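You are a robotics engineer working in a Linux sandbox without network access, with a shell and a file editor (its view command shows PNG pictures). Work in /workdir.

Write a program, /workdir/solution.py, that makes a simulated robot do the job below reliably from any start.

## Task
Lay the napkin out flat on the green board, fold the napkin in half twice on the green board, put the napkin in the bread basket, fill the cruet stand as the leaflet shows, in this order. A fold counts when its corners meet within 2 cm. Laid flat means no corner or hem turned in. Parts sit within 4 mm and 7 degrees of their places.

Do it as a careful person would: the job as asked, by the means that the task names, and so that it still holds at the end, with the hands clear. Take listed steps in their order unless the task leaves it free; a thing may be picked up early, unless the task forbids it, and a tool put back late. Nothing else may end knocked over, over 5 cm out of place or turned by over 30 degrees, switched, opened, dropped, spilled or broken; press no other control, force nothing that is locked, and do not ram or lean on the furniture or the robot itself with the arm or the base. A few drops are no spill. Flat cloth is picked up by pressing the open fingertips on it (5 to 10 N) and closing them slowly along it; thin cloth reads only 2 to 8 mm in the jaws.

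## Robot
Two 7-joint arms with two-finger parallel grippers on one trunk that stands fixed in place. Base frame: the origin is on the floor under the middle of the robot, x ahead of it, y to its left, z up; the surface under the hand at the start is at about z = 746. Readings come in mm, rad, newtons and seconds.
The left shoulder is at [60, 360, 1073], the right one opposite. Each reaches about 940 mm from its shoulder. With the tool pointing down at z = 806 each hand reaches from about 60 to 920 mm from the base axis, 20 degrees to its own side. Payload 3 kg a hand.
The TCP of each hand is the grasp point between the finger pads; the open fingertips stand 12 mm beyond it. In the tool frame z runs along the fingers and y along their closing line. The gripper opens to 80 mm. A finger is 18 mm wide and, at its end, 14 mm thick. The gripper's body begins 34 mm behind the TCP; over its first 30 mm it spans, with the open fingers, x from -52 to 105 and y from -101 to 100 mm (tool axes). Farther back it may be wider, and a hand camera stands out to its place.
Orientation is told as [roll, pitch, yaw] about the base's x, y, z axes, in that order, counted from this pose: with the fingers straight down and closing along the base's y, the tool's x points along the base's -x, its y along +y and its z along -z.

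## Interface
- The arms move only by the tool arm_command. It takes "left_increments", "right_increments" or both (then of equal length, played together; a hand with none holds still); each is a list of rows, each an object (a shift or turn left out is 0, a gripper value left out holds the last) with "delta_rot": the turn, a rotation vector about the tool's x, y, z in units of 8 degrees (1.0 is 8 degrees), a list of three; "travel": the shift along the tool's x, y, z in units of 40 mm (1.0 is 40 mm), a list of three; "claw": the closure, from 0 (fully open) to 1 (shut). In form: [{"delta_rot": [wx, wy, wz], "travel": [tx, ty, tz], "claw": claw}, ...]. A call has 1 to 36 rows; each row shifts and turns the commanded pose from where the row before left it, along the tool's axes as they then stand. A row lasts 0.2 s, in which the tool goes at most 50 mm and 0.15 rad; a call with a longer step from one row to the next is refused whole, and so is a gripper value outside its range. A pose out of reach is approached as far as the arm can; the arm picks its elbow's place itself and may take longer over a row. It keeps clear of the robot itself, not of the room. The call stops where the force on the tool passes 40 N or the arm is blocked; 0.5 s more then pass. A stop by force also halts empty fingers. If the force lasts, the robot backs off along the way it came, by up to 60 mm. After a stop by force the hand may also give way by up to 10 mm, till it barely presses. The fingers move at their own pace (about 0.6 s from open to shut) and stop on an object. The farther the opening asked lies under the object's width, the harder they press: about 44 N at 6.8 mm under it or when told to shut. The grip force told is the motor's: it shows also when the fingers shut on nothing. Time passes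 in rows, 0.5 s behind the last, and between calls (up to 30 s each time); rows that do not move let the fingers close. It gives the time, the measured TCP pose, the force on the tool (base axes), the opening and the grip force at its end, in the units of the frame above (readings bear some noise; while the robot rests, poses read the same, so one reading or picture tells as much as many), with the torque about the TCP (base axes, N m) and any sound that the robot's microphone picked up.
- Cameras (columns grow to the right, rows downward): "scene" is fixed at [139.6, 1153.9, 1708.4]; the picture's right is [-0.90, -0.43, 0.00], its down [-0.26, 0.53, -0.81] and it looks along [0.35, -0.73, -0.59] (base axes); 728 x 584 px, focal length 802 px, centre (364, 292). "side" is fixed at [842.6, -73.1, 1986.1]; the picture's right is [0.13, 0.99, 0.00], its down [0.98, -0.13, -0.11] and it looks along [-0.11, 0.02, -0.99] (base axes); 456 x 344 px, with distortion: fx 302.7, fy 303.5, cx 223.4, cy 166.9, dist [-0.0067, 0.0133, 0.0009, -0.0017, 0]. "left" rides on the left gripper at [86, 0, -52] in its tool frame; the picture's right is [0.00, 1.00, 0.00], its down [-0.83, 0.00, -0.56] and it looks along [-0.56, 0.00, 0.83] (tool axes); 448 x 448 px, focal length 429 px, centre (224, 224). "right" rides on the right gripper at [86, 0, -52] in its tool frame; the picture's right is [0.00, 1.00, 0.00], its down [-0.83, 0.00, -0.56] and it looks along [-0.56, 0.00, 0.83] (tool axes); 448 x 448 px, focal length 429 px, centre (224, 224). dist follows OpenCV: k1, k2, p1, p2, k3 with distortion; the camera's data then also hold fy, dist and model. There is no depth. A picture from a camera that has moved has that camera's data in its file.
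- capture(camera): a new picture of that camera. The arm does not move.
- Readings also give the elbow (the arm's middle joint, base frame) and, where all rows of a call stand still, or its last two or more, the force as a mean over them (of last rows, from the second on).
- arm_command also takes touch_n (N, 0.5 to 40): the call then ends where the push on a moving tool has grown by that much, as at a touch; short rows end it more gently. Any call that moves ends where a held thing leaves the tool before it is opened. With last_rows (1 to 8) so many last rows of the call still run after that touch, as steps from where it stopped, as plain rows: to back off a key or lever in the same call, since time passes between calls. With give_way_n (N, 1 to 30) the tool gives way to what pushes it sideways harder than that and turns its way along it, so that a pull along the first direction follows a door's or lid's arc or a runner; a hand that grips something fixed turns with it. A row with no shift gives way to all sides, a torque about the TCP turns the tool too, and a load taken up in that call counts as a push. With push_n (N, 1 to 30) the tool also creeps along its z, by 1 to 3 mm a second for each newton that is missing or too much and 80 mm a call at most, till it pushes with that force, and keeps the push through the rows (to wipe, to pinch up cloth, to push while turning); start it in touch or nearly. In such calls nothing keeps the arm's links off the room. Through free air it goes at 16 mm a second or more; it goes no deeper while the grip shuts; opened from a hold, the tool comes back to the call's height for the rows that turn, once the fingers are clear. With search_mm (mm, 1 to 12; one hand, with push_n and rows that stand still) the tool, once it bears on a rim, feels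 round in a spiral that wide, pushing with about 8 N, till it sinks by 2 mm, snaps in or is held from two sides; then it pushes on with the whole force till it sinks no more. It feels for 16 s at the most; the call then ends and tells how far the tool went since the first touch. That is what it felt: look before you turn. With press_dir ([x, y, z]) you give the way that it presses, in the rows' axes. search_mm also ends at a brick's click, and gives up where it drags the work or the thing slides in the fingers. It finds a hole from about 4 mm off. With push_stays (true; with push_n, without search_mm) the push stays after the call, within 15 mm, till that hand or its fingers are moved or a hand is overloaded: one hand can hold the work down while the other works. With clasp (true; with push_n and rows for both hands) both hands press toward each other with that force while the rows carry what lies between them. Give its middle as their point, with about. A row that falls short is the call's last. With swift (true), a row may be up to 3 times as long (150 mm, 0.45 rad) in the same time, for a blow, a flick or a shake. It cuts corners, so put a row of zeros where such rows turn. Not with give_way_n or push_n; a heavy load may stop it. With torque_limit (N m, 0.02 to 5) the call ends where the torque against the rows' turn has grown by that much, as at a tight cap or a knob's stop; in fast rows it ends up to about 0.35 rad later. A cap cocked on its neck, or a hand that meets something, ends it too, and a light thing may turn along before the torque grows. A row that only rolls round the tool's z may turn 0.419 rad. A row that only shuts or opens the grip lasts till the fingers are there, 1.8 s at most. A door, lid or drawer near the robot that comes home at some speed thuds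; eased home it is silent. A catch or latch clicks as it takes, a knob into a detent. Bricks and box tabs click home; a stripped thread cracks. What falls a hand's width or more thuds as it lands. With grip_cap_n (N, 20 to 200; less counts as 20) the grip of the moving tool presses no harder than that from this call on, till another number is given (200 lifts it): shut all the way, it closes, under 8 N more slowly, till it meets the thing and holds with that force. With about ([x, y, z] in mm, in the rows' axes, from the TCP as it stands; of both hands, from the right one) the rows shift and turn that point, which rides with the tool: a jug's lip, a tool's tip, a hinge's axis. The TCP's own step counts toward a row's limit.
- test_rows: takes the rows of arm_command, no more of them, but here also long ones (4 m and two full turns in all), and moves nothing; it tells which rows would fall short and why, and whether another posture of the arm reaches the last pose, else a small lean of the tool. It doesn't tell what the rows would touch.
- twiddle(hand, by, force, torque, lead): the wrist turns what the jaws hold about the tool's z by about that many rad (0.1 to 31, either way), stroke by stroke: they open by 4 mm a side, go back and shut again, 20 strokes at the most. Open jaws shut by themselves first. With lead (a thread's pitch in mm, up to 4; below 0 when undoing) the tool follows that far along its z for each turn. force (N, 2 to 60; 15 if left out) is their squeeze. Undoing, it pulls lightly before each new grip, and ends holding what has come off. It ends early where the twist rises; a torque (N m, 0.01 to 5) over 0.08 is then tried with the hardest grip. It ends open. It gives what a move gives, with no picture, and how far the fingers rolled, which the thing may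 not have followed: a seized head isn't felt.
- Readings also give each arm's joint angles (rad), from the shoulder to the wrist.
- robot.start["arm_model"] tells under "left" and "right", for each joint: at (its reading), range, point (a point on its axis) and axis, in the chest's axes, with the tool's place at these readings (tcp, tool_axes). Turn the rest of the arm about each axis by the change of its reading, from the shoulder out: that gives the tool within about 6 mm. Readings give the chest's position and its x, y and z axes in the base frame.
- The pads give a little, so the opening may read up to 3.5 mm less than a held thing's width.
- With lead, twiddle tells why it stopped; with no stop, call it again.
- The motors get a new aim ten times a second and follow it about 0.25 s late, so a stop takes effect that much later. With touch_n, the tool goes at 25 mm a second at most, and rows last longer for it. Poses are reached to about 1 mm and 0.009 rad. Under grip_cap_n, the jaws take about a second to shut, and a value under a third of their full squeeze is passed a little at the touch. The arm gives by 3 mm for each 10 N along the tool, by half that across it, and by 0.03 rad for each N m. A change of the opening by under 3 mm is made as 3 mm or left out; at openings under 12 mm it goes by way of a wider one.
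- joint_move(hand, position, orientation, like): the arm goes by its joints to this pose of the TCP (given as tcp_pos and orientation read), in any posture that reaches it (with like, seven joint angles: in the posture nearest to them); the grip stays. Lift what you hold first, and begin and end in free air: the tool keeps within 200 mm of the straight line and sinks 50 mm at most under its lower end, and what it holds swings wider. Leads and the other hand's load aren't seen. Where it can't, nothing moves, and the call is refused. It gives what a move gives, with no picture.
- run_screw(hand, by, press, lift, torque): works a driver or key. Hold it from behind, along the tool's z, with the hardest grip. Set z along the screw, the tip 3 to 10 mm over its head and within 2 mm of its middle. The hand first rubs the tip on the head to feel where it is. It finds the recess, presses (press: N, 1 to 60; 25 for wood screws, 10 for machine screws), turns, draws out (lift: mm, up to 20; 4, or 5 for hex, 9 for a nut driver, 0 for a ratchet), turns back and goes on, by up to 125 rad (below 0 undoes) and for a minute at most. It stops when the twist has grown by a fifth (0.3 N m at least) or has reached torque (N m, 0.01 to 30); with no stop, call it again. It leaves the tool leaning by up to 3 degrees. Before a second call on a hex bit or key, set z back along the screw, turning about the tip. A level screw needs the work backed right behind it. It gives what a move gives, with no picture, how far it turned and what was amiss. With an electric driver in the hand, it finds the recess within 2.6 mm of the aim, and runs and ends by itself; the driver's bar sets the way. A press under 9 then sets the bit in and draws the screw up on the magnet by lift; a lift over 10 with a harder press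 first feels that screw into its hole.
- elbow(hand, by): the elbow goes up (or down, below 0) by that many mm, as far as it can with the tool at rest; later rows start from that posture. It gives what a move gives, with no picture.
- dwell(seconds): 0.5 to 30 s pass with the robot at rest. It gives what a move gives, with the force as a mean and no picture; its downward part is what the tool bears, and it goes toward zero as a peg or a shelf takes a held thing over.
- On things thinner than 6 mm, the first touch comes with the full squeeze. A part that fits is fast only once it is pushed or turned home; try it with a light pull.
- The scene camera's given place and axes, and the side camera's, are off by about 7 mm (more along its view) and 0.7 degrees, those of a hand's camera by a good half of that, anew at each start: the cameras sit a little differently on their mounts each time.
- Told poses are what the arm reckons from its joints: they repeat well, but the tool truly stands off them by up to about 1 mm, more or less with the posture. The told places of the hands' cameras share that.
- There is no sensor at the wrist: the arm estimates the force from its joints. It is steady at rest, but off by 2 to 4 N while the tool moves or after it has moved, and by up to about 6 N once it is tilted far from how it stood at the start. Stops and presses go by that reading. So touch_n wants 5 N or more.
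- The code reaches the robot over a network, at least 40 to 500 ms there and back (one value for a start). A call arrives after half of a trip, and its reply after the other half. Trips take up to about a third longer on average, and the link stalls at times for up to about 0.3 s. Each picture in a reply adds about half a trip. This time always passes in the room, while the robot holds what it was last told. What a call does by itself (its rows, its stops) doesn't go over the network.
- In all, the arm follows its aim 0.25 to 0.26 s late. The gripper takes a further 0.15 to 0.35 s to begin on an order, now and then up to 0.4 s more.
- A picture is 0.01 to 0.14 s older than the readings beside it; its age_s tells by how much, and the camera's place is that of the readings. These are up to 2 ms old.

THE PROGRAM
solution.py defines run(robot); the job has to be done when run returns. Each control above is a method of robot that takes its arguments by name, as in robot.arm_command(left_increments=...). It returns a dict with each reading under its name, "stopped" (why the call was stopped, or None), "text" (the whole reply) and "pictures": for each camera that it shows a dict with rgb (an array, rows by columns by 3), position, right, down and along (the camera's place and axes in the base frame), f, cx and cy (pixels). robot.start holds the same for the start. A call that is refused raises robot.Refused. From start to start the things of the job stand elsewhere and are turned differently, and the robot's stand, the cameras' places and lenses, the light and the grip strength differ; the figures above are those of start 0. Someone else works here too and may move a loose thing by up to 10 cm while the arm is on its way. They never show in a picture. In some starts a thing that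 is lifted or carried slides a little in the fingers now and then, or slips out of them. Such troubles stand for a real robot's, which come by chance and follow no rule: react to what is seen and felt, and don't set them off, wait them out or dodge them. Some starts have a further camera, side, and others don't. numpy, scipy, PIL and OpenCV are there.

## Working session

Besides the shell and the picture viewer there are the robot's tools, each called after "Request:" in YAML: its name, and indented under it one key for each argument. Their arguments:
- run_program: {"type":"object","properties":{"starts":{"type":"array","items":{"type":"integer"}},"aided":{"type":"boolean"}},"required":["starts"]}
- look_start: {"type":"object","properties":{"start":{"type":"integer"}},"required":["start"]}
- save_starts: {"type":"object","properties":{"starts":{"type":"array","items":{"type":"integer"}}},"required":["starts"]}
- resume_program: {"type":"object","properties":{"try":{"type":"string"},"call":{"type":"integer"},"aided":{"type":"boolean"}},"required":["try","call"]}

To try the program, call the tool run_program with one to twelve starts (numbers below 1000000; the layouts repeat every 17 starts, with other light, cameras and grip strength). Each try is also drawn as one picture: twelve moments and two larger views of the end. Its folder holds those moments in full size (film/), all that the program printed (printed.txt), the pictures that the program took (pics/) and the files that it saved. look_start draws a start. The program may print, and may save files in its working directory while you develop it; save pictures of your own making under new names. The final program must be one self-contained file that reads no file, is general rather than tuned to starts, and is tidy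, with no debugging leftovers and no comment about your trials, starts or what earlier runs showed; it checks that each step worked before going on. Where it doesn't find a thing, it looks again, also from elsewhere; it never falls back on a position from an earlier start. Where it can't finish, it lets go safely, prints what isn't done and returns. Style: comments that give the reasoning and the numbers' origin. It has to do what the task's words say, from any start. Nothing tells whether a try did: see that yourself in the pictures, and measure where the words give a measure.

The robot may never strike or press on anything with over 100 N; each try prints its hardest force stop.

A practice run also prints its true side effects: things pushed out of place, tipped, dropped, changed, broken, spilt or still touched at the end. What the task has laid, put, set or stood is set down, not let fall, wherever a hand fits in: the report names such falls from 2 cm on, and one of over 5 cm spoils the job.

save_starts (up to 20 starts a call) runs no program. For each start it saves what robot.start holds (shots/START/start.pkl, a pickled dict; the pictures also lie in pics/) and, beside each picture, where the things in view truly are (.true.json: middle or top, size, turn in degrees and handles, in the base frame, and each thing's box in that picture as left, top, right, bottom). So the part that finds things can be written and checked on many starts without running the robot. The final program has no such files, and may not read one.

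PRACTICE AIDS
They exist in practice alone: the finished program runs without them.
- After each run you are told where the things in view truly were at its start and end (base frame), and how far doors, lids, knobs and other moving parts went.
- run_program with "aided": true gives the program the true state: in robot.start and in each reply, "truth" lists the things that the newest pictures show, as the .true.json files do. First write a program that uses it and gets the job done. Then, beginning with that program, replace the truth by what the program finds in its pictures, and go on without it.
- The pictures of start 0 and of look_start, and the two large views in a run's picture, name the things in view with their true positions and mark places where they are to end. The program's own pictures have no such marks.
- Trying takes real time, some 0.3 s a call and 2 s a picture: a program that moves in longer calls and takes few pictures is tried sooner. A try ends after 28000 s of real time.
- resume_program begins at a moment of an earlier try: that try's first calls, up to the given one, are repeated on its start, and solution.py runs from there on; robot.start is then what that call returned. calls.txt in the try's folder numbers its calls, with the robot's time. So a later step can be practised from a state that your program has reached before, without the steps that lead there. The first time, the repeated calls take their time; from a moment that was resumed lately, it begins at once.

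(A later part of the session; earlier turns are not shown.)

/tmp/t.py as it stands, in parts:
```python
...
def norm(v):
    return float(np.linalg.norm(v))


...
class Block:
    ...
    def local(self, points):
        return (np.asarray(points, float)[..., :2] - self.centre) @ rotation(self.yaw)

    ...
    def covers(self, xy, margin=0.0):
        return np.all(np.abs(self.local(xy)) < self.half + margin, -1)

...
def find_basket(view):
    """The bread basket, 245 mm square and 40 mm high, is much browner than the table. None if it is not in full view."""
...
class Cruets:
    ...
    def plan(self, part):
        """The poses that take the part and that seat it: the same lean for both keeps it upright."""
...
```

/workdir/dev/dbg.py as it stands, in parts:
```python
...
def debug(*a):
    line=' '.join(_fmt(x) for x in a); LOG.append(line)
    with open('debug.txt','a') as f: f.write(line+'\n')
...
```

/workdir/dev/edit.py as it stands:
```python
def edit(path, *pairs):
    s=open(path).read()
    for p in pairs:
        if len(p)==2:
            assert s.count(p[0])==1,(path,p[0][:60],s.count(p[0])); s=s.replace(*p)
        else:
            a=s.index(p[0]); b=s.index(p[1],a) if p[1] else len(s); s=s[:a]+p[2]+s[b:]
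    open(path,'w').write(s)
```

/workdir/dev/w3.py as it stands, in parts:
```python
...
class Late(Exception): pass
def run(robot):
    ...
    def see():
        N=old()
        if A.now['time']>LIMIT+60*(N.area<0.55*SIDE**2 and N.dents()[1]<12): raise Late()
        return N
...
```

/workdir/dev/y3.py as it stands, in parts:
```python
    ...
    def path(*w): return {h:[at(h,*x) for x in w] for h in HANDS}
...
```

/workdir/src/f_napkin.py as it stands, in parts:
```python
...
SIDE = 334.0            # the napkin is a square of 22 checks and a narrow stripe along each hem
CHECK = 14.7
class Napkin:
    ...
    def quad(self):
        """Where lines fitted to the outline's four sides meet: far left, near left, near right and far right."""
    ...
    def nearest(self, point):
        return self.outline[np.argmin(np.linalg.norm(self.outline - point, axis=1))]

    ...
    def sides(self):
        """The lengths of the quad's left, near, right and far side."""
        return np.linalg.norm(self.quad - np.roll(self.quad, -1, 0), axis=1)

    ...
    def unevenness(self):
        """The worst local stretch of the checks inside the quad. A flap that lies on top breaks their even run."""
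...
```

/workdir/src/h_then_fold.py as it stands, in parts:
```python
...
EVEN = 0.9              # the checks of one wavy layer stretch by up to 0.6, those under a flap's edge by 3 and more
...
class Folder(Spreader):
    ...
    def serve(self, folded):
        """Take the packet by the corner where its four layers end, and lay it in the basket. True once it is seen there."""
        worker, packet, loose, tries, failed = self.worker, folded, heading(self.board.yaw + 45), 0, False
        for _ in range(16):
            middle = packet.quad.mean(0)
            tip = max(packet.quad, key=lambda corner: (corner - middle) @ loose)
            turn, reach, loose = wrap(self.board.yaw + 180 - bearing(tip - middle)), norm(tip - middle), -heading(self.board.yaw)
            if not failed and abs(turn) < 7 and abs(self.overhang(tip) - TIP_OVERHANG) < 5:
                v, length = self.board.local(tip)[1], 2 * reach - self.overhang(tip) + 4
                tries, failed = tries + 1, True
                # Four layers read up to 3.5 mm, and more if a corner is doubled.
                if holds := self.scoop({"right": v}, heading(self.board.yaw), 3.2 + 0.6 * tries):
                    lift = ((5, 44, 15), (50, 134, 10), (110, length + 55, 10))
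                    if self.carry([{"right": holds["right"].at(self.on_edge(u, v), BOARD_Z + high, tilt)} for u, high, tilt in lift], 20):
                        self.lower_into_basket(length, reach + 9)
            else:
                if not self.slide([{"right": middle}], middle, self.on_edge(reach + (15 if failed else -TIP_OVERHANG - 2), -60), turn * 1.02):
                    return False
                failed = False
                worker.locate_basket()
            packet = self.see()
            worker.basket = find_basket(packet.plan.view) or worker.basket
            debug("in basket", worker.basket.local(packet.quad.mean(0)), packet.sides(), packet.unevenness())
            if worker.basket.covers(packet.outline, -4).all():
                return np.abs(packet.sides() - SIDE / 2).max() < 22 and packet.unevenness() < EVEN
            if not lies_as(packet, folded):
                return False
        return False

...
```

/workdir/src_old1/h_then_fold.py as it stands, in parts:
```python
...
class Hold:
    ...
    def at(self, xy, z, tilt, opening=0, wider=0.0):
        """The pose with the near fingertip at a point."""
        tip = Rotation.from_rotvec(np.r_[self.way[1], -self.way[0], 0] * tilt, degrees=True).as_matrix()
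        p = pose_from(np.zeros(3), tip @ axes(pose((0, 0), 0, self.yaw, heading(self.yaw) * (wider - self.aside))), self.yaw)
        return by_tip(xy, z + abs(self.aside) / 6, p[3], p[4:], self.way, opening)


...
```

```bash
cd /workdir && cat src/f_napkin.py src/f_shape.py && cat src/g_handle.py
```

```text
# ----------------------------------------------------------------------------- seeing the napkin

SIDE = 334.0            # the napkin is a square of 22 checks and a narrow stripe along each hem
CHECK = 14.7


class Napkin:
    """The cloth as one picture from above shows it."""

    def __init__(self, view, board):
        self.plan = plan = Plan(view, view.locate(view.centre, BOARD_Z), 360, BOARD_Z + 1)
        self.pink = cv2.GaussianBlur(pinkness(plan.rgb), (0, 0), 0.8)
        on_board = board.covers(plan.xy, -4)
        # Left of the board stand red bottles. White checks are closed over where they look like the table.
        allowed = plan.seen & (board.local(plan.xy)[..., 1] < board.half[1] + 5)
        coloured = opened((self.pink > 0.14) & allowed, 1)
        plain = on_board & (self.pink > -0.25) & allowed
        cloth = opened(np.where(on_board, closed(plain, 2), closed(coloured | plain, 11)), 3)
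        labels, count = ndimage.label(cloth)
        reds = np.bincount(labels[cloth & (self.pink > 0.5)], minlength=count + 1)
        self.mask = ndimage.binary_fill_holes(labels == np.argmax(reds)) & (reds.max() > 300)
        self.area = float(self.mask.sum())
        self.cut = plan.xy[self.mask & grown(~plan.seen, 3)]    # where the view ends before the cloth does
        if self.area:
            contour = max(cv2.findContours(self.mask.astype(np.uint8), cv2.RETR_EXTERNAL, cv2.CHAIN_APPROX_NONE)[0], key=len)
            self.outline = contour[:, 0] + plan.origin
            self.box = enclosing_block(self.outline, BOARD_Z)

    def quad(self):
        """Where lines fitted to the outline's four sides meet: far left, near left, near right and far right."""
        local, lines = self.box.local(self.outline) / self.box.half, []
        for axis, sign in ((1, 1), (0, -1), (1, -1), (0, 1)):
            side = self.outline[(sign * local[:, axis] > 0.6) & (np.abs(local[:, 1 - axis]) < 0.75)]
            if len(side) < 40:
                return self.box.corners()
            dx, dy, x, y = cv2.fitLine(side.astype(np.float32), cv2.DIST_HUBER, 0, 0.01, 0.01).ravel()
            lines.append((-dy, dx, y * dx - x * dy))
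        lines = np.array(lines, float)
        return np.array([np.linalg.lstsq(lines[[i - 1, i], :2], lines[[i - 1, i], 2], rcond=None)[0] for i in range(4)])

    def nearest(self, point):
        return self.outline[np.argmin(np.linalg.norm(self.outline - point, axis=1))]

    def depth(self):
        return ndimage.distance_transform_edt(self.mask)

    def inside(self, point, margin):
        """The nearest place that has cloth all round it for that far, or for as far as there is any."""
        places = self.plan.xy[self.depth >= min(margin, self.depth.max())]
        return places[np.argmin(np.linalg.norm(places - point, axis=1))]

    def edge(self, facing):
        """The left and the right end of what lies within 15 mm of a ruler that is pushed against the cloth along a bearing."""
        ahead, aside = (self.outline @ rotation(facing)).T
        touching = aside[ahead < ahead.min() + 15]
        return np.array([[ahead.min(), touching.max()], [ahead.min(), touching.min()]]) @ rotation(facing).T

    def like_hem(self, points, ways):
        """From 0 to 1: how much of the pattern inside these outline points is that of flat checks which run along `ways`."""
        along, inward = np.meshgrid(np.arange(-28, 29, 2.0), np.arange(4, 33, 2.0))
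        values = self.plan.at(self.pink, points[:, None] + along.reshape(-1, 1) * ways[:, None] + inward.reshape(-1, 1) * (ways @ rotation(90))[:, None])
        values -= values.mean(1, keepdims=True)
        waves = [2 * np.abs(np.mean(values * np.exp(1j * math.pi / CHECK * axis.ravel()), 1)) ** 2 for axis in (along, inward)]
        return 2 * np.sqrt(waves[0] * waves[1]) / (values.var(1) + 1e-6)

    def hem_spots(self):
        """Places just inside a flat hem, each with the bearing into the cloth. Those farthest from a corner come first."""
        ring = self.outline[::4].astype(float)
        ways = np.roll(ring, -6, 0) - np.roll(ring, 6, 0)
        ways /= np.linalg.norm(ways, axis=1, keepdims=True) + 1e-9
        hem = ndimage.uniform_filter1d(self.like_hem(ring, ways), 5, mode="wrap") > 0.5
        square = np.sum((np.roll(ways, -7, 0) @ rotation(-90)) * np.roll(ways, 7, 0), 1) > 0.93
        spots = []
        for first in np.nonzero(hem & ~np.roll(hem, 1))[0]:
            run = (np.arange(np.argmin(np.roll(hem, -first))) + first) % len(ring)
            # A flat hem ends 25 mm beyond such a run: squarely at a corner, or else in a ridge, where it may still be taken.
            before, after = square.take(first - np.arange(9), mode="wrap").any(), square.take(run[-1] + np.arange(9), mode="wrap").any()
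            run, onward = (run, 1) if before else (run[::-1], -1)
            far = np.linalg.norm(ring[run] - ring[run[0]], axis=1)
            wish = far[-1] / 2 if before == after else np.clip(far[-1] + 4, 64, SIDE / 2 - 20)
            i = np.argmin(np.abs(far - wish))
            inward = ways[run[max(i - 2, 0)]] @ rotation(90)
            if far[-1] > (25 if before == after else 10):
                spots.append((far[i], ring[run[i]] + rotation(bearing(inward)) @ (21, onward * (wish - far[i])), bearing(inward)))
        return [spot[1:] for spot in sorted(spots, key=lambda spot: -spot[0])]

    def gap_to_outline(self, points):
        return np.linalg.norm(np.asarray(points)[..., None, :] - self.outline, axis=-1).min(-1)

    def sides(self):
        """The lengths of the quad's left, near, right and far side."""
        return np.linalg.norm(self.quad - np.roll(self.quad, -1, 0), axis=1)

    def dents(self):
        """How far the outline stays from each of the quad's corners, and from its sides at the worst place."""
        along = np.linspace(self.quad, np.roll(self.quad, 1, 0), 12)[2:-2]
        return self.gap_to_outline(self.quad), self.gap_to_outline(along).max()

    def unevenness(self):
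        """The worst local stretch of the checks inside the quad. A flap that lies on top breaks their even run."""
        along = np.stack(np.meshgrid(*[np.arange(7, side - 7, 2.0) for side in (self.sides()[::2].mean(), self.sides()[1::2].mean())]))
        s, t = (along / (along.max((1, 2), keepdims=True) + 8))[..., None]
        a, b, c, d = self.quad
        values = self.plan.at(self.pink, (a + (b - a) * s) * (1 - t) + (d + (c - d) * s) * t)
        values -= ndimage.gaussian_filter(values, 8)
        waves = ndimage.gaussian_filter(values * np.exp(-1j * math.pi / CHECK * along), (0, 5, 5), mode="constant")[:, 4:-4, 4:-4]
        slips = [np.angle(shifted / waves[:, 1:, 1:]) for shifted in (waves[:, :-1, 1:], waves[:, 1:, :-1])]
        return float(np.hypot(*slips).max()) / 2 * CHECK / math.pi

    def lies_open(self):
        """No hem is turned in, which would shorten two sides by at least a check."""
        return self.area > 0.94 * SIDE ** 2 and self.sides().min() > SIDE - 11 and self.dents()[1] < 12


STATION = np.array([550.0, 0.0])    # where the cloth is hung up, midway between the shoulders
HANG_Z = 1325.0                     # as high as an upright hand gets there; the cloth's diagonal hangs clear from it
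HORIZON = 900.0                     # lower down the bottles show behind the hanging cloth


def at_station(view):
    """Where each pixel's ray passes the station."""
    rays, home = view.rays(np.stack(np.indices(view.seen.shape)[::-1], -1)), STATION - view.position[:2]
    return view.position + rays * (norm(home) / (rays[..., :2] @ unit(home)))[..., None]


def hanging_outline(view, empty):
    """What is pinker than in the same view without the cloth, or much darker. Checks that are neither are closed over."""
    now, then = (cv2.GaussianBlur(v.rgb.astype(np.float32), (0, 0), 1) for v in (view, empty))
    places = at_station(view)
    near = (np.linalg.norm(places[..., :2] - STATION, axis=-1) < 150) & (places[..., 2] > HORIZON) & view.seen
    # The camera sets its exposure anew; the least of some neighbours forgives a pixel's shift.
    darker = np.log((cv2.erode(then.mean(-1), disc(1)) + 12) / (now.mean(-1) + 12))
    darker -= np.median(darker[~near & (then.max(-1) < 240)])
    pinker = pinkness(now) - cv2.dilate(pinkness(then), disc(1))
    changed = near & ((darker > 0.3) | opened(pinker > 0.12, 1))
    red = changed & (pinker > 0.3)
    changed &= grown(red, 40)
    labels, count = ndimage.label(closed(changed, 14))
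    reds = np.bincount(labels[red], minlength=count + 1)
    return ndimage.binary_fill_holes(labels == np.argmax(reds)) & (reds.max() > 100)


class Drape:
    """The shape of the hanging cloth, carved out of the outlines that it shows while the holding hand turns it.

    `points` are the middles of 4 mm cubes, round the holder's axis and as they would stand with its yaw at 0."""

    def __init__(self, sights):
        ticks = np.arange(-140.0, 141, 4)
        points = np.stack(np.meshgrid(ticks, ticks, np.arange(HORIZON, HORIZON + 270, 4)), -1).reshape(-1, 3)
        # The cloth sways a little from one picture to the next, so each outline is given 3 mm more.
        misses = sum(sample(grown(outline, 4), view.project(self.turned(points, yaw))) < 0.5 for view, outline, yaw in sights)
        self.points = points[misses == 0]
        # A tip may be lost in the one view that sees it edge-on.
        self.with_tips = points[misses <= 1]

    @staticmethod
    def turned(points, yaw):
        return np.concatenate([STATION + points[..., :2] @ rotation(yaw).T, points[..., 2:]], -1)

    def lag(self, view, outline, yaw):
        """By how many degrees the cloth stands turned against the hand in this view."""
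        seen = grown(outline, 4)[::8, ::8]

        def misfit(more):
            pixels = np.clip((view.project(self.turned(self.points, yaw + more)) / 8).round().astype(int), 0, len(seen) - 1)
            expected = np.zeros_like(seen)
            expected[pixels[:, 1], pixels[:, 0]] = True
            return (expected ^ seen).sum() + abs(more) / 2
        return min(range(-36, 37, 3), key=misfit)

    def tip(self):
        points = self.with_tips
        lowest = points[points[:, 2] <= np.sort(points[:, 2])[3]]
        return np.median(lowest, 0)

    def bite(self, way, lowest, above):
        """Where level fingers that come along a bearing take the lowest tip, or else the fold that stands out toward them.

        Returns that point, so far above the cloth's end, and how thick the cloth is there across the fingers."""
        points = self.with_tips if lowest else self.points
        along, across = (points[:, :2] @ rotation(way)).T
        end = self.tip() if lowest else points[np.argmin(np.c_[along, points[:, 2]] @ heading(25))]
        depth, level = end[:2] @ heading(way) + (-3 if lowest else 26), end[2] + above
        taken = across[(np.abs(points[:, 2] - level) < 7) & (along < depth + 10) & (np.linalg.norm(points[:, :2] - end[:2], axis=1) < 70)]
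        if not len(taken):
            return end, math.inf
        aside = end[:2] @ heading(way + 90) if lowest else (taken.min() + taken.max()) / 2
        return np.r_[rotation(way) @ (depth, aside), level], 2 * np.abs(taken - aside).max()


# ----------------------------------------------------------------------------- handling the napkin

PINCH_OPENING = 46.0    # a shorter span of flat cloth does not buckle: the fingers just slide over it
FINGERTIP = 13.5        # the TCP's height when the fingertips rest on one layer
PATIENCE = 3000.0       # seconds for the napkin, which is some seven times what it needs if all goes well
OVERHANG = 17.0         # of a hem over the table's edge: enough for the pads, and not drooping out of their reach


def backed(p, distance):
    """The pose drawn back along its own fingers."""
    return p - np.r_[axes(p)[:, 2] * distance, 0, 0, 0]


def reaching(hand, p):
    """The pose, leaning as far as it takes to bring the wrist neither too far from the shoulder nor too near."""
    p = p.copy()
    while -999 < reach_left(hand, p) < 15 and norm(p[4:]) < 60:
        away = p[:2] - SHOULDER[hand][:2]
        p[4:] += 3 * unit(away) * (1 if norm(away) > 450 else -1)
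    return p


def by_tip(xy, z, yaw, lean, way, opening):
    """The pose that has the end of one finger's pad at a point, with the other finger toward `way`."""
    p = pose((0, 0), 0, yaw, lean)
    _, across, along = axes(p).T
    p[:3] = np.r_[xy, z] + across * np.sign(across[:2] @ way) * opening / 2 - along * 12
    return p


class Hold:
    """How a hand holds a hem by its faces: closing along `way`, with its camera outward.

    Leaning about the closing line leaves the pads as they are; a positive `aside` draws the wrist away from the shoulder.
    That spares the elbow, and the wrist, which bends back by only 33 degrees, when the hand is almost before its shoulder."""

    def __init__(self, hand, way, edge):
        self.way, self.edge, self.yaw, self.aside = way, edge, bearing(way) - 90 * OUTWARD[hand], 0.0
        self.aside = min((20 - reach_left(hand, self.at(edge, BOARD_Z, 35, 79))) / 2.2, 20)
        if edge[1] * OUTWARD[hand] > 160:
            self.aside = max(self.aside, (edge[1] * OUTWARD[hand] - 130) / 10)

    def at(self, xy, z, tilt, opening=0, wider=0.0):
        """The pose with the near fingertip at a point."""
        tip = Rotation.from_rotvec(np.r_[self.way[1], -self.way[0], 0] * tilt, degrees=True).as_matrix()
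        p = pose_from(np.zeros(3), tip @ axes(pose((0, 0), 0, self.yaw, heading(self.yaw) * (wider - self.aside))), self.yaw)
        return by_tip(xy, z + abs(self.aside) / 6, p[3], p[4:], self.way, opening)


class Cloth:
    """Seeing the napkin, taking it, letting it go, smoothing it and sliding it.

    A pinch from above leaves a lasting crease and a long tail. So it serves only to pick the heap up;
    to be laid or folded, a hem is slid a little over the table's front edge and taken by its faces."""

    def __init__(self, worker):
        self.worker, self.board = worker, worker.board
        self.missed = []                                # where pinches have just failed
        self.cramped = 0                                # how often an arm has fallen short at the table's edge
        self.place = self.board.world((-80, -350))      # where to look for the napkin first

    def see(self):
        """The napkin from above. It is searched for if it is not where it was left."""
        worker = self.worker
        self.let_go()
        if worker.now["time"] > PATIENCE:
            raise GiveUp("the napkin takes too long")
        worker.go({"left": REST["left"]})
        for spot in [self.place, *self.board.world([(0, 0), (-80, -350), (200, -360), (-200, -100), (200, 0)])]:
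            napkin = None
            with contextlib.suppress(GiveUp):
                for _ in range(3):
                    # The fingers cover the picture's near corners, so the napkin is kept toward its far side.
                    napkin = Napkin(worker.look("right", on_level(spot - (70, 0), BOARD_Z), 550, 180), self.board)
                    snap(napkin)
                    if napkin.area:
                        self.place = (napkin.outline.min(0) + napkin.outline.max(0)) / 2
                    if not len(napkin.cut):
                        break
                    spot = self.place + 35 * unit(napkin.cut.mean(0) - self.place) * (norm(self.place - spot) < 45)
            if napkin and napkin.area:
                return napkin
        raise GiveUp("the napkin is not to be seen")

    def feasible(self, hand, poses, opening):
        """Within reach, clear of the room, and not so far across that the forearm would bar the other arm."""
        good = (reach_left(hand, poses) > 10) & (poses[:, 1] * OUTWARD[hand] > -230)
        if good.any():
            good[good] = self.worker.clearance(poses[good], opening) > 6
        return good

    def level(self, xy, way, opening):
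        """Whether both fingertips stand on one level, behind the table's edge."""
        tips = [xy + way * side * (opening / 2 + 12) for side in (1, -1)]
        return self.overhang(tips).max() < -3 and len(set(map(self.worker.surface, tips))) == 1

    def press_on(self, poses, opening, gap=3):
        """Set the fingertips on the cloth and let them settle evenly. A strong push would overshoot on its way in."""
        worker = self.worker
        stopped = (worker.go({h: backed(p, 60) for h, p in poses.items()}, opening) or
                   worker.move({h: backed(p, gap) for h, p in poses.items()}, 15) or
                   worker.grip(poses, [opening] * (8 + gap // 2), push_n=6, give_way_n=1, grip_cap_n=20))
        if stopped:
            debug("press stopped", stopped[:70], poses)
            self.back_off(poses)
        return not stopped

    def back_off(self, hands):
        self.worker.move({h: backed(self.worker.aim[h], 55) for h in hands}, 20)

    def pinch(self, napkin, by_hem):
        """Press the right hand's open fingertips on the cloth and close them along it: along a hem, or well inside.

        Returns whether it was on a hem."""
        worker, plans = self.worker, []
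        opening = PINCH_OPENING + 10 * min(len(self.missed), 3)
        for rank, (xy, inward) in enumerate(napkin.hem_spots() if by_hem else []):
            plans += [(10 * rank + 15 * abs(turns) - 300, xy, wrap(inward - 60) + 60 + 180 * turns) for turns in (0, 1, -1)]
        depth = napkin.depth[::10, ::10]
        inner = depth > min(40, depth.max() - 10)
        for xy, deep in zip(napkin.plan.xy[::10, ::10][inner], depth[inner]):
            cost = norm(xy - (500, -250)) / 20 - min(deep, 70)
            plans += [(cost + abs(wrap(yaw - 90 - 90 * len(self.missed), 180)) / 30, xy, yaw) for yaw in (0, 45, 90, 135)]
        for _, xy, yaw in sorted(plans, key=lambda plan: plan[0] + sum(100 * (norm(plan[1] - spot) < 25) for spot in self.missed)):
            p = reaching("right", pose(xy, worker.surface(xy) + FINGERTIP, yaw))
            if self.level(xy, heading(yaw + 90), opening) and self.feasible("right", p[None], opening)[0]:
                break
        else:
            raise GiveUp("the napkin lies out of reach")
        if self.press_on({"right": p}, opening, gap=14):
            # A stop halts the jaws where they are, and half shut they would read as if they held something.
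            if worker.grip(["right"], [opening] * 2 + list(np.linspace(opening, 0, 13)[1:]) + [0] * 2, push_n=10):
                worker.grip(["right"], [0] * 5)
            worker.held.add("right")
            debug("pinch", p, napkin.plan.at(napkin.depth, xy[None]), worker.width("right"))
            self.carry([{"right": raised(worker.aim["right"], 50)}], 12)
        self.missed = [] if worker.held else self.missed + [xy]
        return by_hem and napkin.gap_to_outline(xy) < 35

    def play(self, stations, step=30.0):
        """Carry the cloth through a list of poses if that way is clear."""
        clear = self.worker.passable({h: [station[h] for station in stations] for h in stations[0]}, 0)
        if not clear:
            debug("play no clear way", stations)
        return clear and self.carry(stations, step)

    def carry(self, stations, step):
        """Move the holding hands through a list of poses. False if one was stopped or has lost the cloth."""
        worker = self.worker
        stopped = worker.move({h: [station[h] for station in stations] for h in stations[0]}, step)
        lost = {hand for hand in worker.held if not 0.5 < worker.width(hand) < 25}
        worker.held -= lost
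        if stopped or lost:
            debug("play", str(stopped)[:60], lost, {h: worker.at(h) for h in stations[0]})
        return not stopped and not lost

    def release(self):
        """Open the hands, which are low over the table, and lift them off the cloth."""
        worker, hands = self.worker, sorted(self.worker.held)
        if hands:
            worker.grip(hands, [10, 20, 30, 40, 50, 50, 50])
            worker.held.clear()
            worker.move({h: reaching(h, raised(worker.aim[h], 60)) for h in hands}, 20)

    def let_go(self):
        """Set down anyhow whatever is still held: near the board's middle or, if there is no way there, straight below."""
        worker = self.worker
        if len(worker.held) == 1:
            worker.go({other_hand(hand): REST[other_hand(hand)] for hand in worker.held})
        if worker.held:
            apart = 125 * (len(worker.held) - 1)
            down = {h: reaching(h, pose(self.board.world((-60, OUTWARD[h] * apart - 40)), BOARD_Z + 40, -90 * OUTWARD[h])) for h in worker.held}
            if worker.route(down, 50) is None:
                down = {h: raised(worker.aim[h], min(0.0, BOARD_Z + 50 - worker.aim[h][2])) for h in down}
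            worker.go(down, step=25)
            self.place = np.mean([worker.aim[h][:2] for h in down], 0)
            self.release()

    def smooth(self, tip, outward):
        """Turn a curled corner out. Tilted, the inner finger holds the cloth while the outer one opens over the flap."""
        worker, plans = self.worker, []
        for hand, half_turns, lean, slant in itertools.product(HANDS, (-1, 0, 1), (0, 10, -10, 20, -20), (0, 12, -12, 24, -24)):
            out = heading(bearing(outward) + slant)
            heel, yaw = tip - out * 44, wrap(bearing(out) - 90, 180) + 180 * half_turns
            path = np.array([by_tip(heel, worker.surface(heel) + high + abs(lean) / 7, yaw, out * tilt + heading(yaw) * lean, out, opening + 28)
                             for high, tilt, opening in ((40, 14, 6), (6, 14, 6), (-0.5, 14, 6), (-0.5, 7, 22), (-0.5, 4, 28), (0, -3, 28))])
            if self.level(heel + out * 28, out, 28) and self.feasible(hand, path, 28).all():
                plans.append((2 * abs(lean) + abs(slant) + abs(yaw + 45 * OUTWARD[hand]) / 10 + 10 * (hand == "left"), hand, path))
        debug("smooth", tip, len(plans), plans and min(plan[0] for plan in plans))
        if plans:
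            _, hand, path = min(plans, key=lambda plan: plan[0])
            if not (worker.go({hand: path[0]}, 6) or worker.move({hand: path[1]}, 12) or
                    worker.move({hand: path[2:]}, 3.5, [6, 6, 22, 28, 28])):
                worker.wait(0.5)
            self.back_off([hand])

    def tracks(self, spots, pivot, goal, turn):
        """The ways of hands that press on the cloth at these spots while it slides, or None if there is no room for them."""
        if len(spots) == 2:
            # Two hands press with shut fingers and keep their cameras away from each other.
            line = wrap(bearing(spots["left"] - spots["right"]) - 90) + 90
            opening, yaws = 0, {"left": [line - 180], "right": [line]}
        else:
            opening, yaws = 80, {"right": [45 - turn / 2 + more for more in (0, 45, -45, 90, -90, 135)]}
        middle, tracks = np.mean(list(spots.values()), 0), {}
        for hand, spot in spots.items():
            for yaw in yaws[hand] if self.board.covers(spot, -10) else []:
                # Where one hand is behind the other, both lean apart to make room for their wrists.
                track = np.array([pose(pivot + (goal - pivot) * part + rotation(turn * part) @ (spot - pivot), BOARD_Z + FINGERTIP + 1,
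                                       yaw + turn * part, rotation(turn * part) @ unit(middle - spot) * (10, 0)) for part in np.linspace(0, 1, 10)])
                if hand not in tracks and self.feasible(hand, track, opening).all():
                    tracks[hand] = track
        return tracks if len(tracks) == len(spots) else None

    def pairs(self, napkin, middle, facing):
        """Spots for both hands on a line across a bearing. The left hand may have to make room for the bottles."""
        for left, slant in itertools.product((115, 90, 60, 30), (0, 25, -25)):
            across = heading(facing + 90 + slant)
            spots = {"left": napkin.inside(middle + across * left, 28), "right": napkin.inside(middle - across * min(230 - left, 135), 28)}
            if norm(spots["left"] - spots["right"]) > 185:
                yield spots

    def slide(self, choices, pivot, goal, turn):
        """Press on the cloth and drag it, so that `pivot` comes to `goal` and it turns round that.

        Each choice is a spot for the right hand or for both; the first one that there is room for is taken."""
        worker = self.worker
        tracks = next(filter(None, (self.tracks(spots, pivot, goal, turn) for spots in choices)), None)
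        debug("slide", pivot, goal, turn, tracks and [track[0][:2] for track in tracks.values()])
        if not tracks or not self.press_on({h: track[0] for h, track in tracks.items()}, 80 * (len(tracks) == 1)):
            return False
        stopped = worker.move({h: track[1:] - track[0] + worker.aim[h] for h, track in tracks.items()}, 12, push_n=8)
        self.back_off(tracks)
        self.place = goal + rotation(turn) @ (self.place - pivot)
        return not stopped

    def centre(self, napkin, goal, turn):
        """Bring the cloth's middle to a goal and turn it. It is drawn by its leading part, since pushed cloth rucks up."""
        middle = napkin.box.centre
        ahead = middle + unit(goal - middle) * min(norm(goal - middle) * 2, 70)
        return (abs(turn) > 8 and self.slide(self.pairs(napkin, ahead, self.board.yaw - turn / 2), middle, goal, turn) or
                self.slide([{"right": napkin.inside(spot, 50)} for spot in np.linspace(ahead, goal, 4)], middle, goal, np.clip(turn, -30, 30)))

    def on_edge(self, u, v):
        return self.board.world((self.worker.table_edge + u, v))

    def overhang(self, xy):
        return self.worker.table_edge - self.board.local(xy)[..., 0]

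    def at_edge(self, holds, *stations):
        """Paths for the near fingertips; a station is its distance behind the edge, its height, the tilt and the opening."""
        return {h: [hold.at(hold.edge + heading(self.board.yaw) * u, TABLE_Z + high, tilt, opening) for u, high, tilt, opening in stations]
                for h, hold in holds.items()}

    def apart(self, poses):
        """The poses moved apart till the hands have the room that they are given on free ways."""
        gap = gap_between_arms(poses["left"], poses["right"]) if len(poses) == 2 else math.inf
        return {h: p + np.r_[heading(self.board.yaw + 90) * OUTWARD[h] * max(0.0, 30 - gap) * 0.6, 0, 0, 0, 0] for h, p in poses.items()}

    def scoop(self, spots, way, thickest, steep=False):
        """Bring the near finger up under the overhanging cloth and close the far one on it. `spots` are the v's.

        Returns each hand's hold, or None if the jaws are empty or read more than `thickest`."""
        worker = self.worker
        holds = {h: Hold(h, way, self.on_edge(0, v)) for h, v in spots.items()}
        # Hands at the two corners of a narrow end must lean apart by 4 degrees each, on the mean.
        close = len(spots) == 2 and spots["left"] - spots["right"] < 200
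        asides = np.maximum([hold.aside for hold in holds.values()], -4 if close else 6 * (self.cramped % 3))
        for hold, aside in zip(holds.values(), asides - (asides.mean() + 4) * close):
            hold.aside = aside
        along = functools.partial(self.at_edge, holds)
        # Close to the robot an upright tool is in line with the forearm, where the wrist may flip; so it comes in tilted.
        # Hands that are far apart are too near their shoulders for that, and tilt as they go down.
        first, then = (22, 22) if close or len(spots) == 1 else (0, 12)
        if worker.go(self.apart({h: path[0] for h, path in along((70, 110, first, 79)).items()}), 79):
            return None
        # The hem droops by up to 18 mm. The tilt keeps the far finger above the cloth; close to the robot
        # there is less room for it, since the gripper's body must stay above the robot's own base, also as it leans aside.
        most = max(abs(hold.aside) for hold in holds.values())
        low, tilt = (-25, 29) if self.on_edge(0, 0)[0] > 290 else (-19.5 + most / 5.5, 21 - most / 14)
        stopped = (worker.move(along((-32, 35, then, 79)), 25) or worker.move(along((-32, low, tilt, 79), (-3.5, low, tilt, 79)), 10) or
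                   worker.move(along((-3, -9, 29, 79), (-3, 6, 29, 79)), 5))
        # Where there is room, and the wrists can bend back that far, a `steep` far finger comes down from above.
        # It drags less of the top layer into the jaws.
        bend = min(math.degrees(worker.now[h + "_joint angles"][5]) for h in spots)
        last = 22 + steep * np.clip(min((self.on_edge(0, 0)[0] - 250) / 4, bend + 35), 0, 20)
        stopped = stopped or worker.move(along((1, 6, last, 0)), 3, [79, 0]) or worker.grip(spots, [0] * 4, grip_cap_n=20)
        debug("scoop", stopped, [worker.width(h) for h in spots], [hold.aside for hold in holds.values()],
              [worker.now[h + "_joint angles"][2:6] for h in spots])
        if not stopped and all(0.5 < worker.width(h) < thickest for h in spots):
            worker.held.update(holds)
            return holds
        self.cramped += "short" in (stopped or "")
        self.leave_edge(holds)
        return None

    def leave_edge(self, holds):
        worker = self.worker
        worker.move(self.at_edge(holds, (-3, 10, 22, 70)), 6, [min(map(worker.width, holds)), 70])
        worker.held.clear()
        worker.move(self.at_edge(holds, (-30, 16, 20, 70), (-30, 40, 14, 70), (70, 110, 14, 70)), 15)
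        worker.move(self.apart({h: worker.aim[h] for h in holds}))
```

```bash
cd /workdir && cat src/h_spread.py
```

```text
# ----------------------------------------------------------------------------- laying the napkin flat

HEM_HANG, CORNER_HANG = 290.0, 398.0        # how far the napkin hangs down at least, when held at a hem and at a corner
LEVEL = 82.0                                # the lean of a hand that takes the hanging cloth from the side
# The way of the hands as they lay the cloth, as distance from its end and height. The lower hem touches the board
# while they already move along it, and is dragged for 4 cm, so that it is drawn out and not tucked under.
LAYING = ((385, 390), (365, 335), (350, 310), (295, 273), (95, 73), (32, 12), (0, 0))
ROUNDS = 30
CURLED, TURNED_IN = 11.0, 15.0      # how far a corner's outline stays back: up to 10 mm when flat, 17 mm and more when tucked


class Spreader(Cloth):
    """Hung from any point, the napkin's lowest tip is a corner. Hung from a corner and from a point of a far hem,
    it can be laid down with one whole hem free. Hung from that hem and laid down again, it lies flat."""

    def __init__(self, worker):
        super().__init__(worker)
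        self.backgrounds = {}

    def at_posts(self, holder):
        """One hand above the station, and the other one's camera looking up at it from the side."""
        taker = other_hand(holder)
        return {holder: pose(STATION, HANG_Z, -150 * OUTWARD[holder]),
                taker: camera_pose(on_level(STATION, 1020), 345, -90 * OUTWARD[taker], 104)}

    def sight(self, taker, yaw):
        view = self.worker.picture(taker)
        debug("   true", yaw, ROBOT[0].n, (truth(ROBOT[0].last, "napkin") or {}).get("own_corners"))
        return view, hanging_outline(view, self.backgrounds[taker]), yaw

    def scan(self, holder):
        """Turn the hanging cloth before the other hand's camera. Returns its shape, or None."""
        worker, taker, posts, sights = self.worker, other_hand(holder), self.at_posts(holder), []
        if worker.go({taker: posts[taker]}, 80) or not self.carry([{holder: posts[holder]}], 30):
            debug("scan no way")
            return None
        view, outline, _ = self.sight(taker, 0)
        if not outline.any() and worker.width(holder) < 1.2:
            return None
        # A short hang is let down till its tip is before the camera.
        lowest = at_station(view)[outline, 2].min(initial=1130)
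        for yaw in np.linspace(-150, -10, 6) * OUTWARD[holder]:
            if not self.carry([{holder: pose(STATION, HANG_Z - max(0, lowest - 985), yaw)}], 25):
                return None
            worker.wait(0.5)
            sights.append(self.sight(taker, yaw))
        drape = Drape(sights)
        return drape if len(drape.points) > 1000 else None

    def catch(self, holder, drape, lowest, above):
        """Turn the cloth's lowest tip, or else a high and narrow fold, toward the other hand, and close that on it."""
        worker, taker, plans = self.worker, other_hand(holder), []
        for way in range(0, 360, 10):
            point, thick = drape.bite(way, lowest, above)
            for swing in (0, 20, -20):
                approach = swing - 90 * OUTWARD[taker]
                yaw = wrap(approach - way + 80 * OUTWARD[holder]) - 80 * OUTWARD[holder]
                if abs(yaw + 80 * OUTWARD[holder]) < 125:
                    plans.append((thick + abs(swing) / 4 - 1.8 * point[2] * (not lowest), yaw, approach, point, thick))
        _, yaw, approach, point, thick = min(plans, key=lambda plan: plan[0])
        if not self.carry([{holder: pose(STATION, worker.aim[holder][2], yaw)}], 25):
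            return False
        worker.wait(1.0)
        lag = drape.lag(*self.sight(taker, yaw))
        target = drape.turned(point, yaw + lag)
        p = pose(target, target[2], approach, heading(approach) * LEVEL)
        debug("catch", lowest, "hang", worker.aim[holder][2] - drape.tip()[2], "yaw", yaw, approach, lag, target, thick)
        if worker.move({taker: backed(p, 70)}, opening=80) or worker.move({taker: p}, 15):
            return False
        worker.grip([taker], [60, 40, 20, 0, 0, 0], grip_cap_n=20)
        debug("  width", worker.width(taker))
        if 0.5 < worker.width(taker) < 25:
            worker.held.add(taker)
            return True
        worker.move({taker: backed(p, 120)}, 20, 80)
        return False

    def swing(self, holder, angles, abreast):
        """Stations that raise the taker and bring the holder round it to its own side, by angles from straight above.

        For the hands to end abreast, the taker makes room and comes upright on the way."""
        worker, taker, side = self.worker, other_hand(holder), OUTWARD[holder]
        high, low = worker.aim[holder], worker.aim[taker]
        length, stations = norm(high[:3] - low[:3]) - 22, []
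        for angle in angles:
            up, out = heading(angle) * length
            part = angle / angles[-1]
            xy = low[:2] + (STATION - (0, side * length / 2 * abreast) - low[:2]) * part
            yaw = low[3] + (90 * side - low[3]) * part
            p = pose(xy, min(HANG_Z - max(up, 0), low[2] + (HANG_Z - low[2]) * angle / 80), yaw, heading(yaw) * LEVEL * (min(1, 2.5 * (1 - part)) if abreast else 1))
            stations.append({taker: p, holder: pose(xy + (0, side * out), p[2] + up, high[3] - (90 * side + high[3]) * part * abreast)})
        return stations

    def open_in_air(self, napkin, by_hem):
        """Hang the cloth up by a hem and its lowest tip, or else hand it over till it hangs from a corner, and take a
        fold of a far hem. Then lay it down with both hands."""
        worker, holder = self.worker, "right"
        by_hem = self.pinch(napkin, by_hem)
        lifted = raised(worker.aim[holder], 330)
        lifted[0] = max(lifted[0], 440)     # higher up the hand must keep this far from its shoulder
        if not worker.held or not self.play([{holder: reaching(holder, lifted)}, {holder: pose(STATION, HANG_Z, 150)}], 40):
            return
        self.place = STATION
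        for turns_left in range(4, -1, -1):
            drape = self.scan(holder)
            hang = worker.aim[holder][2] - drape.tip()[2] if drape else 0
            if hang < 130:
                return
            # Folded cloth ends in several tips; taken by less, the lowest one may come alone.
            # Creased cloth hangs shorter, so less is asked for each time.
            by_corner = hang >= CORNER_HANG - 8 * (4 - turns_left)
            if not self.catch(holder, drape, not by_corner, 22 if turns_left > 2 else 12):
                continue
            by_hem &= hang > HEM_HANG and not by_corner
            if by_hem or by_corner or not turns_left:
                span = norm(worker.aim["left"][:3] - worker.aim["right"][:3]) - 8
                # A line from a hem to a far corner is 30 degrees off square to that hem; held so, the cloth hangs flat.
                if self.play(self.swing(holder, (20, 45, 68, 90, 120)[:4 + by_hem], True)):
                    self.lay(span * math.cos(math.radians(30 * by_hem)), -1, span / 2 * by_hem)
                return
            self.play(self.swing(holder, (20, 45, 70, 95, 125), False))
            if len(worker.held) < 2:
                return
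            worker.grip([holder], [20, 40, 60, 80])
            worker.held.remove(holder)
            holder = other_hand(holder)

    def lay(self, span, cloth_side, lower=0.0):
        """Draw the hanging cloth down over the board, so that it lies beyond the hands (1) or before them (-1).

        A right hand that is `lower` comes down sooner and stays there."""
        worker, way, short = self.worker, heading(self.board.yaw) * cloth_side, {"left": 0.0, "right": lower}
        # The left hand keeps off the bottles, the right one off the basket.
        for u in range(122, 0, -10) if cloth_side < 0 else [-168]:
            ends = {h: self.board.world((u, min(-20, 92 - span / 2) + OUTWARD[h] * span / 2)) for h in HANDS}
            # At the end the fingers lean toward the cloth, so that it leaves them flat.
            stations = [{h: reaching(h, pose(ends[h] + way * max(far, short[h]), BOARD_Z + 28 + max(high - short[h], 0), worker.aim[h][3],
                                             way * 20 * (high - short[h] < 70 or high < 100))) for h in HANDS} for far, high in LAYING]
            if worker.clearance(np.array([station["right"] for station in stations]), 50, [worker.basket]).min() > 10:
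                break
        else:
            return
        self.place = (ends["left"] + ends["right"]) / 2 + way * 150
        debug("lay", span, cloth_side, stations[-1])
        if self.play(stations[:1]):
            worker.wait(0.7)
            if self.play(stations[1:], 22):
                self.release()

    def slide_hem(self, napkin, hem, turn, goal):
        """Bring a hem's middle to a goal and turn it, with the hands on the cloth behind it."""
        facing = self.board.yaw - turn
        return self.slide(self.pairs(napkin, hem + heading(facing) * 95, facing), hem, goal, turn)

    def free_hem(self, napkin):
        """The edge that is most likely a whole hem, as its length and two points near its ends; or None."""
        def worth(turn):
            left, right = napkin.edge(self.board.yaw + turn)
            points = np.array([napkin.nearest(point) for point in np.linspace(left, right, 9)[2:-2]])
            return norm(left - right) + 70 * napkin.like_hem(points, np.tile(unit(left - right), (5, 1))).mean() - abs(turn) / 4
        left, right = napkin.edge(self.board.yaw + max(range(-110, 111, 2), key=worth))
        inset = unit(right - left) * 32
        spots = napkin.nearest(left + inset), napkin.nearest(right - inset)
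        return (norm(right - left), *spots) if norm(spots[0] - spots[1]) > 185 else None

    def lay_again(self, napkin, left, right, cloth_side):
        """Take an edge at two points, let the cloth hang from it and lay it down anew. False if it had to be moved first."""
        span, turn = norm(left - right), wrap(self.board.yaw + 90 - bearing(left - right))
        v = min(90 - span / 2, max(-self.board.centre[1], -90))
        if abs(turn) > 45 or not self.slide_hem(napkin, (left + right) / 2, turn, self.on_edge(-OVERHANG - 1, v)):
            self.centre(napkin, self.board.world((-25, -30)), turn)
            return False
        if holds := self.scoop({h: v + OUTWARD[h] * span / 2 for h in HANDS}, heading(self.board.yaw), 17):
            lift = self.at_edge(holds, (10, 50, 20, 0), (70, 180, 15, 0))
            if self.carry([{h: lift[h][i] for h in HANDS} for i in range(2)], 20):
                self.lay(span - 3, cloth_side)
        return True

    def learn_backgrounds(self):
        for holder in HANDS:
            taker = other_hand(holder)
            if taker not in self.backgrounds:
                posts = self.at_posts(holder)
                if self.worker.go({taker: posts[taker]}, 80) or self.worker.go({holder: posts[holder]}):
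                    raise GiveUp("the hands do not get to where the napkin is to hang")
                self.backgrounds[taker] = self.worker.picture(taker)

    def lay_flat(self, folded):
        """Open the napkin, turn curled corners out and see that all of it lies on the board.

        A pinch would take both layers of a `folded` one at its hem."""
        board, smoothed, side = self.board, 0, 0
        hung, patience = 2 * folded, 0
        self.learn_backgrounds()
        for _ in range(ROUNDS):
            napkin = self.see()
            spread, middle, goal = napkin.area / SIDE ** 2, napkin.box.centre, board.world((-10, -20))
            debug("t", self.worker.now["time"], "area", spread, (napkin.sides(), napkin.dents()) if spread > 0.8 else "")
            if napkin.lies_open():
                dents = napkin.dents()[0]
                if (not board.covers(napkin.quad, 2).all() or board.local(middle)[1] > 5) and norm(goal - middle) > 12:
                    self.centre(napkin, goal, board.yaw - napkin.box.yaw)
                    continue
                if dents.max() > (CURLED, TURNED_IN, math.inf)[smoothed]:
                    for corner in napkin.quad[dents > CURLED]:
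                        self.smooth(napkin.nearest(corner), unit(corner - middle))
                    smoothed += 1
                    continue
                if dents.max() < TURNED_IN and board.covers(napkin.quad, 8).all():
                    return napkin
            # Cloth that shows little more than half of its area lies double; it is given one turn, straight from the air.
            smoothed, least = 0, 0.47 if side == 0 and hung > 2 * folded else 0.58
            hem = self.free_hem(napkin) if spread > least and patience < (7 if spread > 0.87 else 4) else None
            debug("hem", hem, side, patience)
            if hem is None:
                self.open_in_air(napkin, hung % 3 < 2)
                hung, patience, side = hung + 1, 0, 0
            elif self.overhang(napkin.outline).max() > 3:
                self.centre(napkin, middle + heading(board.yaw) * 60, 0)
                patience += 0.5
            else:
                # An edge that is not a whole hem, or has been tried, goes to the far side, which brings the other one near.
                wish = 1 if hem[0] > SIDE - 25 and side != 1 else -1
                laid = self.lay_again(napkin, *hem[1:], wish)
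                side, patience = (wish, patience + 1) if laid else (side, patience + 0.75)
        raise GiveUp("the napkin does not lie flat")
```

```bash
cd /workdir && cp -r src src_bak_107 && python - <<'E'
import sys; sys.path.insert(0,'dev')
from edit import edit
edit('src/f_napkin.py',
 ('''    def unevenness(self):
        """The worst local stretch of the checks inside the quad. A flap that lies on top breaks their even run."""''',
  '''    def unevenness(self, near=(0, 0), within=math.inf):
        """The worst local stretch of the checks inside the quad, or near a place. A flap that lies on top breaks their even run."""'''),
 ('''        values = self.plan.at(self.pink, (a + (b - a) * s) * (1 - t) + (d + (c - d) * s) * t)
''','''        points = (a + (b - a) * s) * (1 - t) + (d + (c - d) * s) * t
        values = self.plan.at(self.pink, points)
'''),
 ('''        return float(np.hypot(*slips).max()) / 2 * CHECK / math.pi
''','''        return np.hypot(*slips)[np.linalg.norm(points[5:-4, 5:-4] - near, axis=-1) < within].max(initial=0) / 2 * CHECK / math.pi
'''))
edit('src/h_then_fold.py',
 ('''            packet = self.see()
            worker.basket = find_basket(packet.plan.view) or worker.basket
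            debug("in basket", worker.basket.local(packet.quad.mean(0)), packet.sides(), packet.unevenness())
            if worker.basket.covers(packet.outline, -4).all():
                return np.abs(packet.sides() - SIDE / 2).max() < 22 and packet.unevenness() < EVEN
''','''            left_at, packet = self.place, self.see()
            worker.basket = find_basket(packet.plan.view) or worker.basket
            debug("in basket", worker.basket.local(packet.quad.mean(0)), packet.sides(), packet.unevenness(), packet.unevenness(packet.nearest(left_at), 70))
            if worker.basket.covers(packet.outline, -4).all():
                # A wave farther in does no harm, but a flap at the loose corner does.
                return np.abs(packet.sides() - SIDE / 2).max() < 22 and packet.unevenness(packet.nearest(left_at), 70) < EVEN
'''))
E
cat dev/dbg.py; cat dev/sum.py; ls runs | tail -5; ls runs/107* | head -30
```

```text
import pickle, time, os
def nap(r,tag=''):
    for t in r.get('truth',[]):
        if t['name']=='napkin':
            print('   NAP',tag,np.array(t['own_corners']).astype(int).tolist(),t['lies_open'],t['top_z']); return np.array(t['own_corners'])
def truth(r,name):
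    return next((t for t in r.get('truth',[]) if t['name']==name),None)
class Logged:
    def __init__(s,robot,verbose=True):
        s.r=robot; s.start=robot.start; s.Refused=robot.Refused; s.v=verbose; s.n=0; ARMM.extend([robot.start['arm_model']] if 'arm_model' in robot.start else [])
    def __getattr__(s,name):
        f=getattr(s.r,name)
        def call(**k):
            r=f(**k); s.n+=1; s.last=r
            if name=='arm_command' and s.v:
                hs=[h for h in HANDS if h+'_increments' in k]
                print('  #%d t=%.0f'%(s.n,r['time']),*['%s %s F%s w%.1f'%(h[0],r[h+'_tcp_pos'],r[h+'_ft_force'],r[h+'_grip_width']) for h in hs],{a:b for a,b in k.items() if 'incr' not in a} or '',(r['stopped'] or '')[:110])
            if name=='arm_command' and (r['stopped'] and 'as much as was asked' not in r['stopped'] or 'short' in r['text'] or 'reach' in r['text']):
                debug('  !!',s.n,(r['stopped'] or '').replace('(the readings are from after the stop)','').split(';')[0][11:],[l[:5]+l[l.find('(row'):][:60] for l in r['text'].split('\n') if 'out of reach' in l],'sw',[swivel(r,h) for h in HANDS])
            return r
        return call

def _fmt(x):
    if isinstance(x,dict): return '{'+' '.join('%s:%s'%(k,_fmt(v)) for k,v in x.items())+'}'
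    if isinstance(x,(np.ndarray,list,tuple)): return '['+' '.join(_fmt(v) for v in x)+']'
    if isinstance(x,(float,np.floating)): return ('%.2f'%x if abs(x)<3 else '%.1f'%x if abs(x)<30 else '%.0f'%x)
    return str(x)
LOG=[]
def debug(*a):
    line=' '.join(_fmt(x) for x in a); LOG.append(line)
    with open('debug.txt','a') as f: f.write(line+'\n')
OFFSET=np.zeros(2)
SNAP=[0]; ROBOT=[]
def snap(N,C=None):
    im=np.clip(N.plan.rgb*1.1,0,255).astype(np.uint8).copy(); o=N.plan.origin; I=lambda p:tuple(np.round(p-o).astype(int).tolist())
    if C is None: SNAP[0]+=1
    m=(360,360)
    if N.area:
        cv2.polylines(im,[(N.outline-o).round().astype(np.int32)],True,(0,255,255),1)
        m=np.clip(((N.outline.min(0)+N.outline.max(0))/2-o).astype(int),240,480)
    t=ROBOT and truth(ROBOT[0].last,'napkin')
    if t:
        for k in t['own_corners']: cv2.circle(im,I(N.plan.view.locate(N.plan.view.project(k),747)),5,(0,60,255),2)
        if C is None: debug('  snap',SNAP[0],'#%d'%ROBOT[0].n,t['lies_open'],np.array(t['own_corners']),t['top_z'])
    cv2.imwrite('n%02d.png'%SNAP[0],im[m[1]-240:m[1]+240,m[0]-240:m[0]+240,::-1])

def wrist_of(r,h):
    M=ARMM[0][h]; q=np.array(r[h+'_joint angles'])-M['at']; p=np.array(M['point'][5],float)
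    for j in (3,2,1,0): o=np.array(M['point'][j]); p=o+Rotation.from_rotvec(np.array(M['axis'][j])*q[j]).apply(p-o)
    return p+[0,0,1073.]
ARMM=[]
def swivel(r,h):
    if not ARMM: return 0
    a=unit(wrist_of(r,h)-SHOULDER[h]); e=np.array(r[h+'_elbow'])-SHOULDER[h]; side=unit(np.cross([0,0,1.],a)); up=np.cross(a,side)
    return round(math.degrees(math.atan2(e@side*OUTWARD[h],e@up)))
def truly():
    t=truth(ROBOT[0].capture(camera='scene'),'napkin'); return np.array(t['own_corners']) if t else None
def peek(): ROBOT[0].capture(camera='scene')
import sys,glob,re
for d in sorted(glob.glob('runs/%s_*'%sys.argv[1])):
    out=[]
    for l in open(d+'/debug.txt'):
        w=l.split()
        if not w: continue
        if w[0]=='t':
            m=re.match(r't (\S+) area (\S+)',l); out.append('%s:a%s'%(m[1],m[2][1:] if m[2][0]=='0' else m[2]))
        elif w[0]=='pinch': out.append('P'+('' if float(w[-1])>0.5 else 'x'))
        elif w[0]=='catch': out.append('c' if w[1]=='True' else 'C')
        elif w[0]=='width' and float(w[1])<=0.5: out[-1]+='x'
        elif w[0]=='lay': out.append('L%s/%s'%(w[1],w[2]))
        elif w[0]=='smooth': out.append('sm')
        elif w[0]=='slide': out.append('s')
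        elif w[0]=='scoop': out.append('SC'+('' if w[1]=='None' else '!'))
        elif w[0]=='moved': out.append('FOLD')
        elif w[0]=='play': out.append('<play!>')
        elif w[0]=='!!': out.append('!!')
        elif w[0] in('SERVED','FILLED','GIVEUP'): out.append(' '.join(w[:2]))
        elif w[0]=='in' and w[1]=='basket': out.append('see')
        elif w[0]=='basket' and w[1]=='plans': out.append('BASKET')
    print(d[5:],' '.join(out)); print()
107_start110
107_start111
107_start112
107_start113
107_start98
runs/107_start100:
calls.txt
debug.txt
film
film.png
n01.png
n02.png
n03.png
n04.png
n05.png
n06.png
n07.png
n08.png
n09.png
n10.png
n11.png
n12.png
n13.png
pics
printed.txt
solution.py

runs/107_start102:
calls.txt
debug.txt
film
film.png
n01.png
n02.png
n03.png
```

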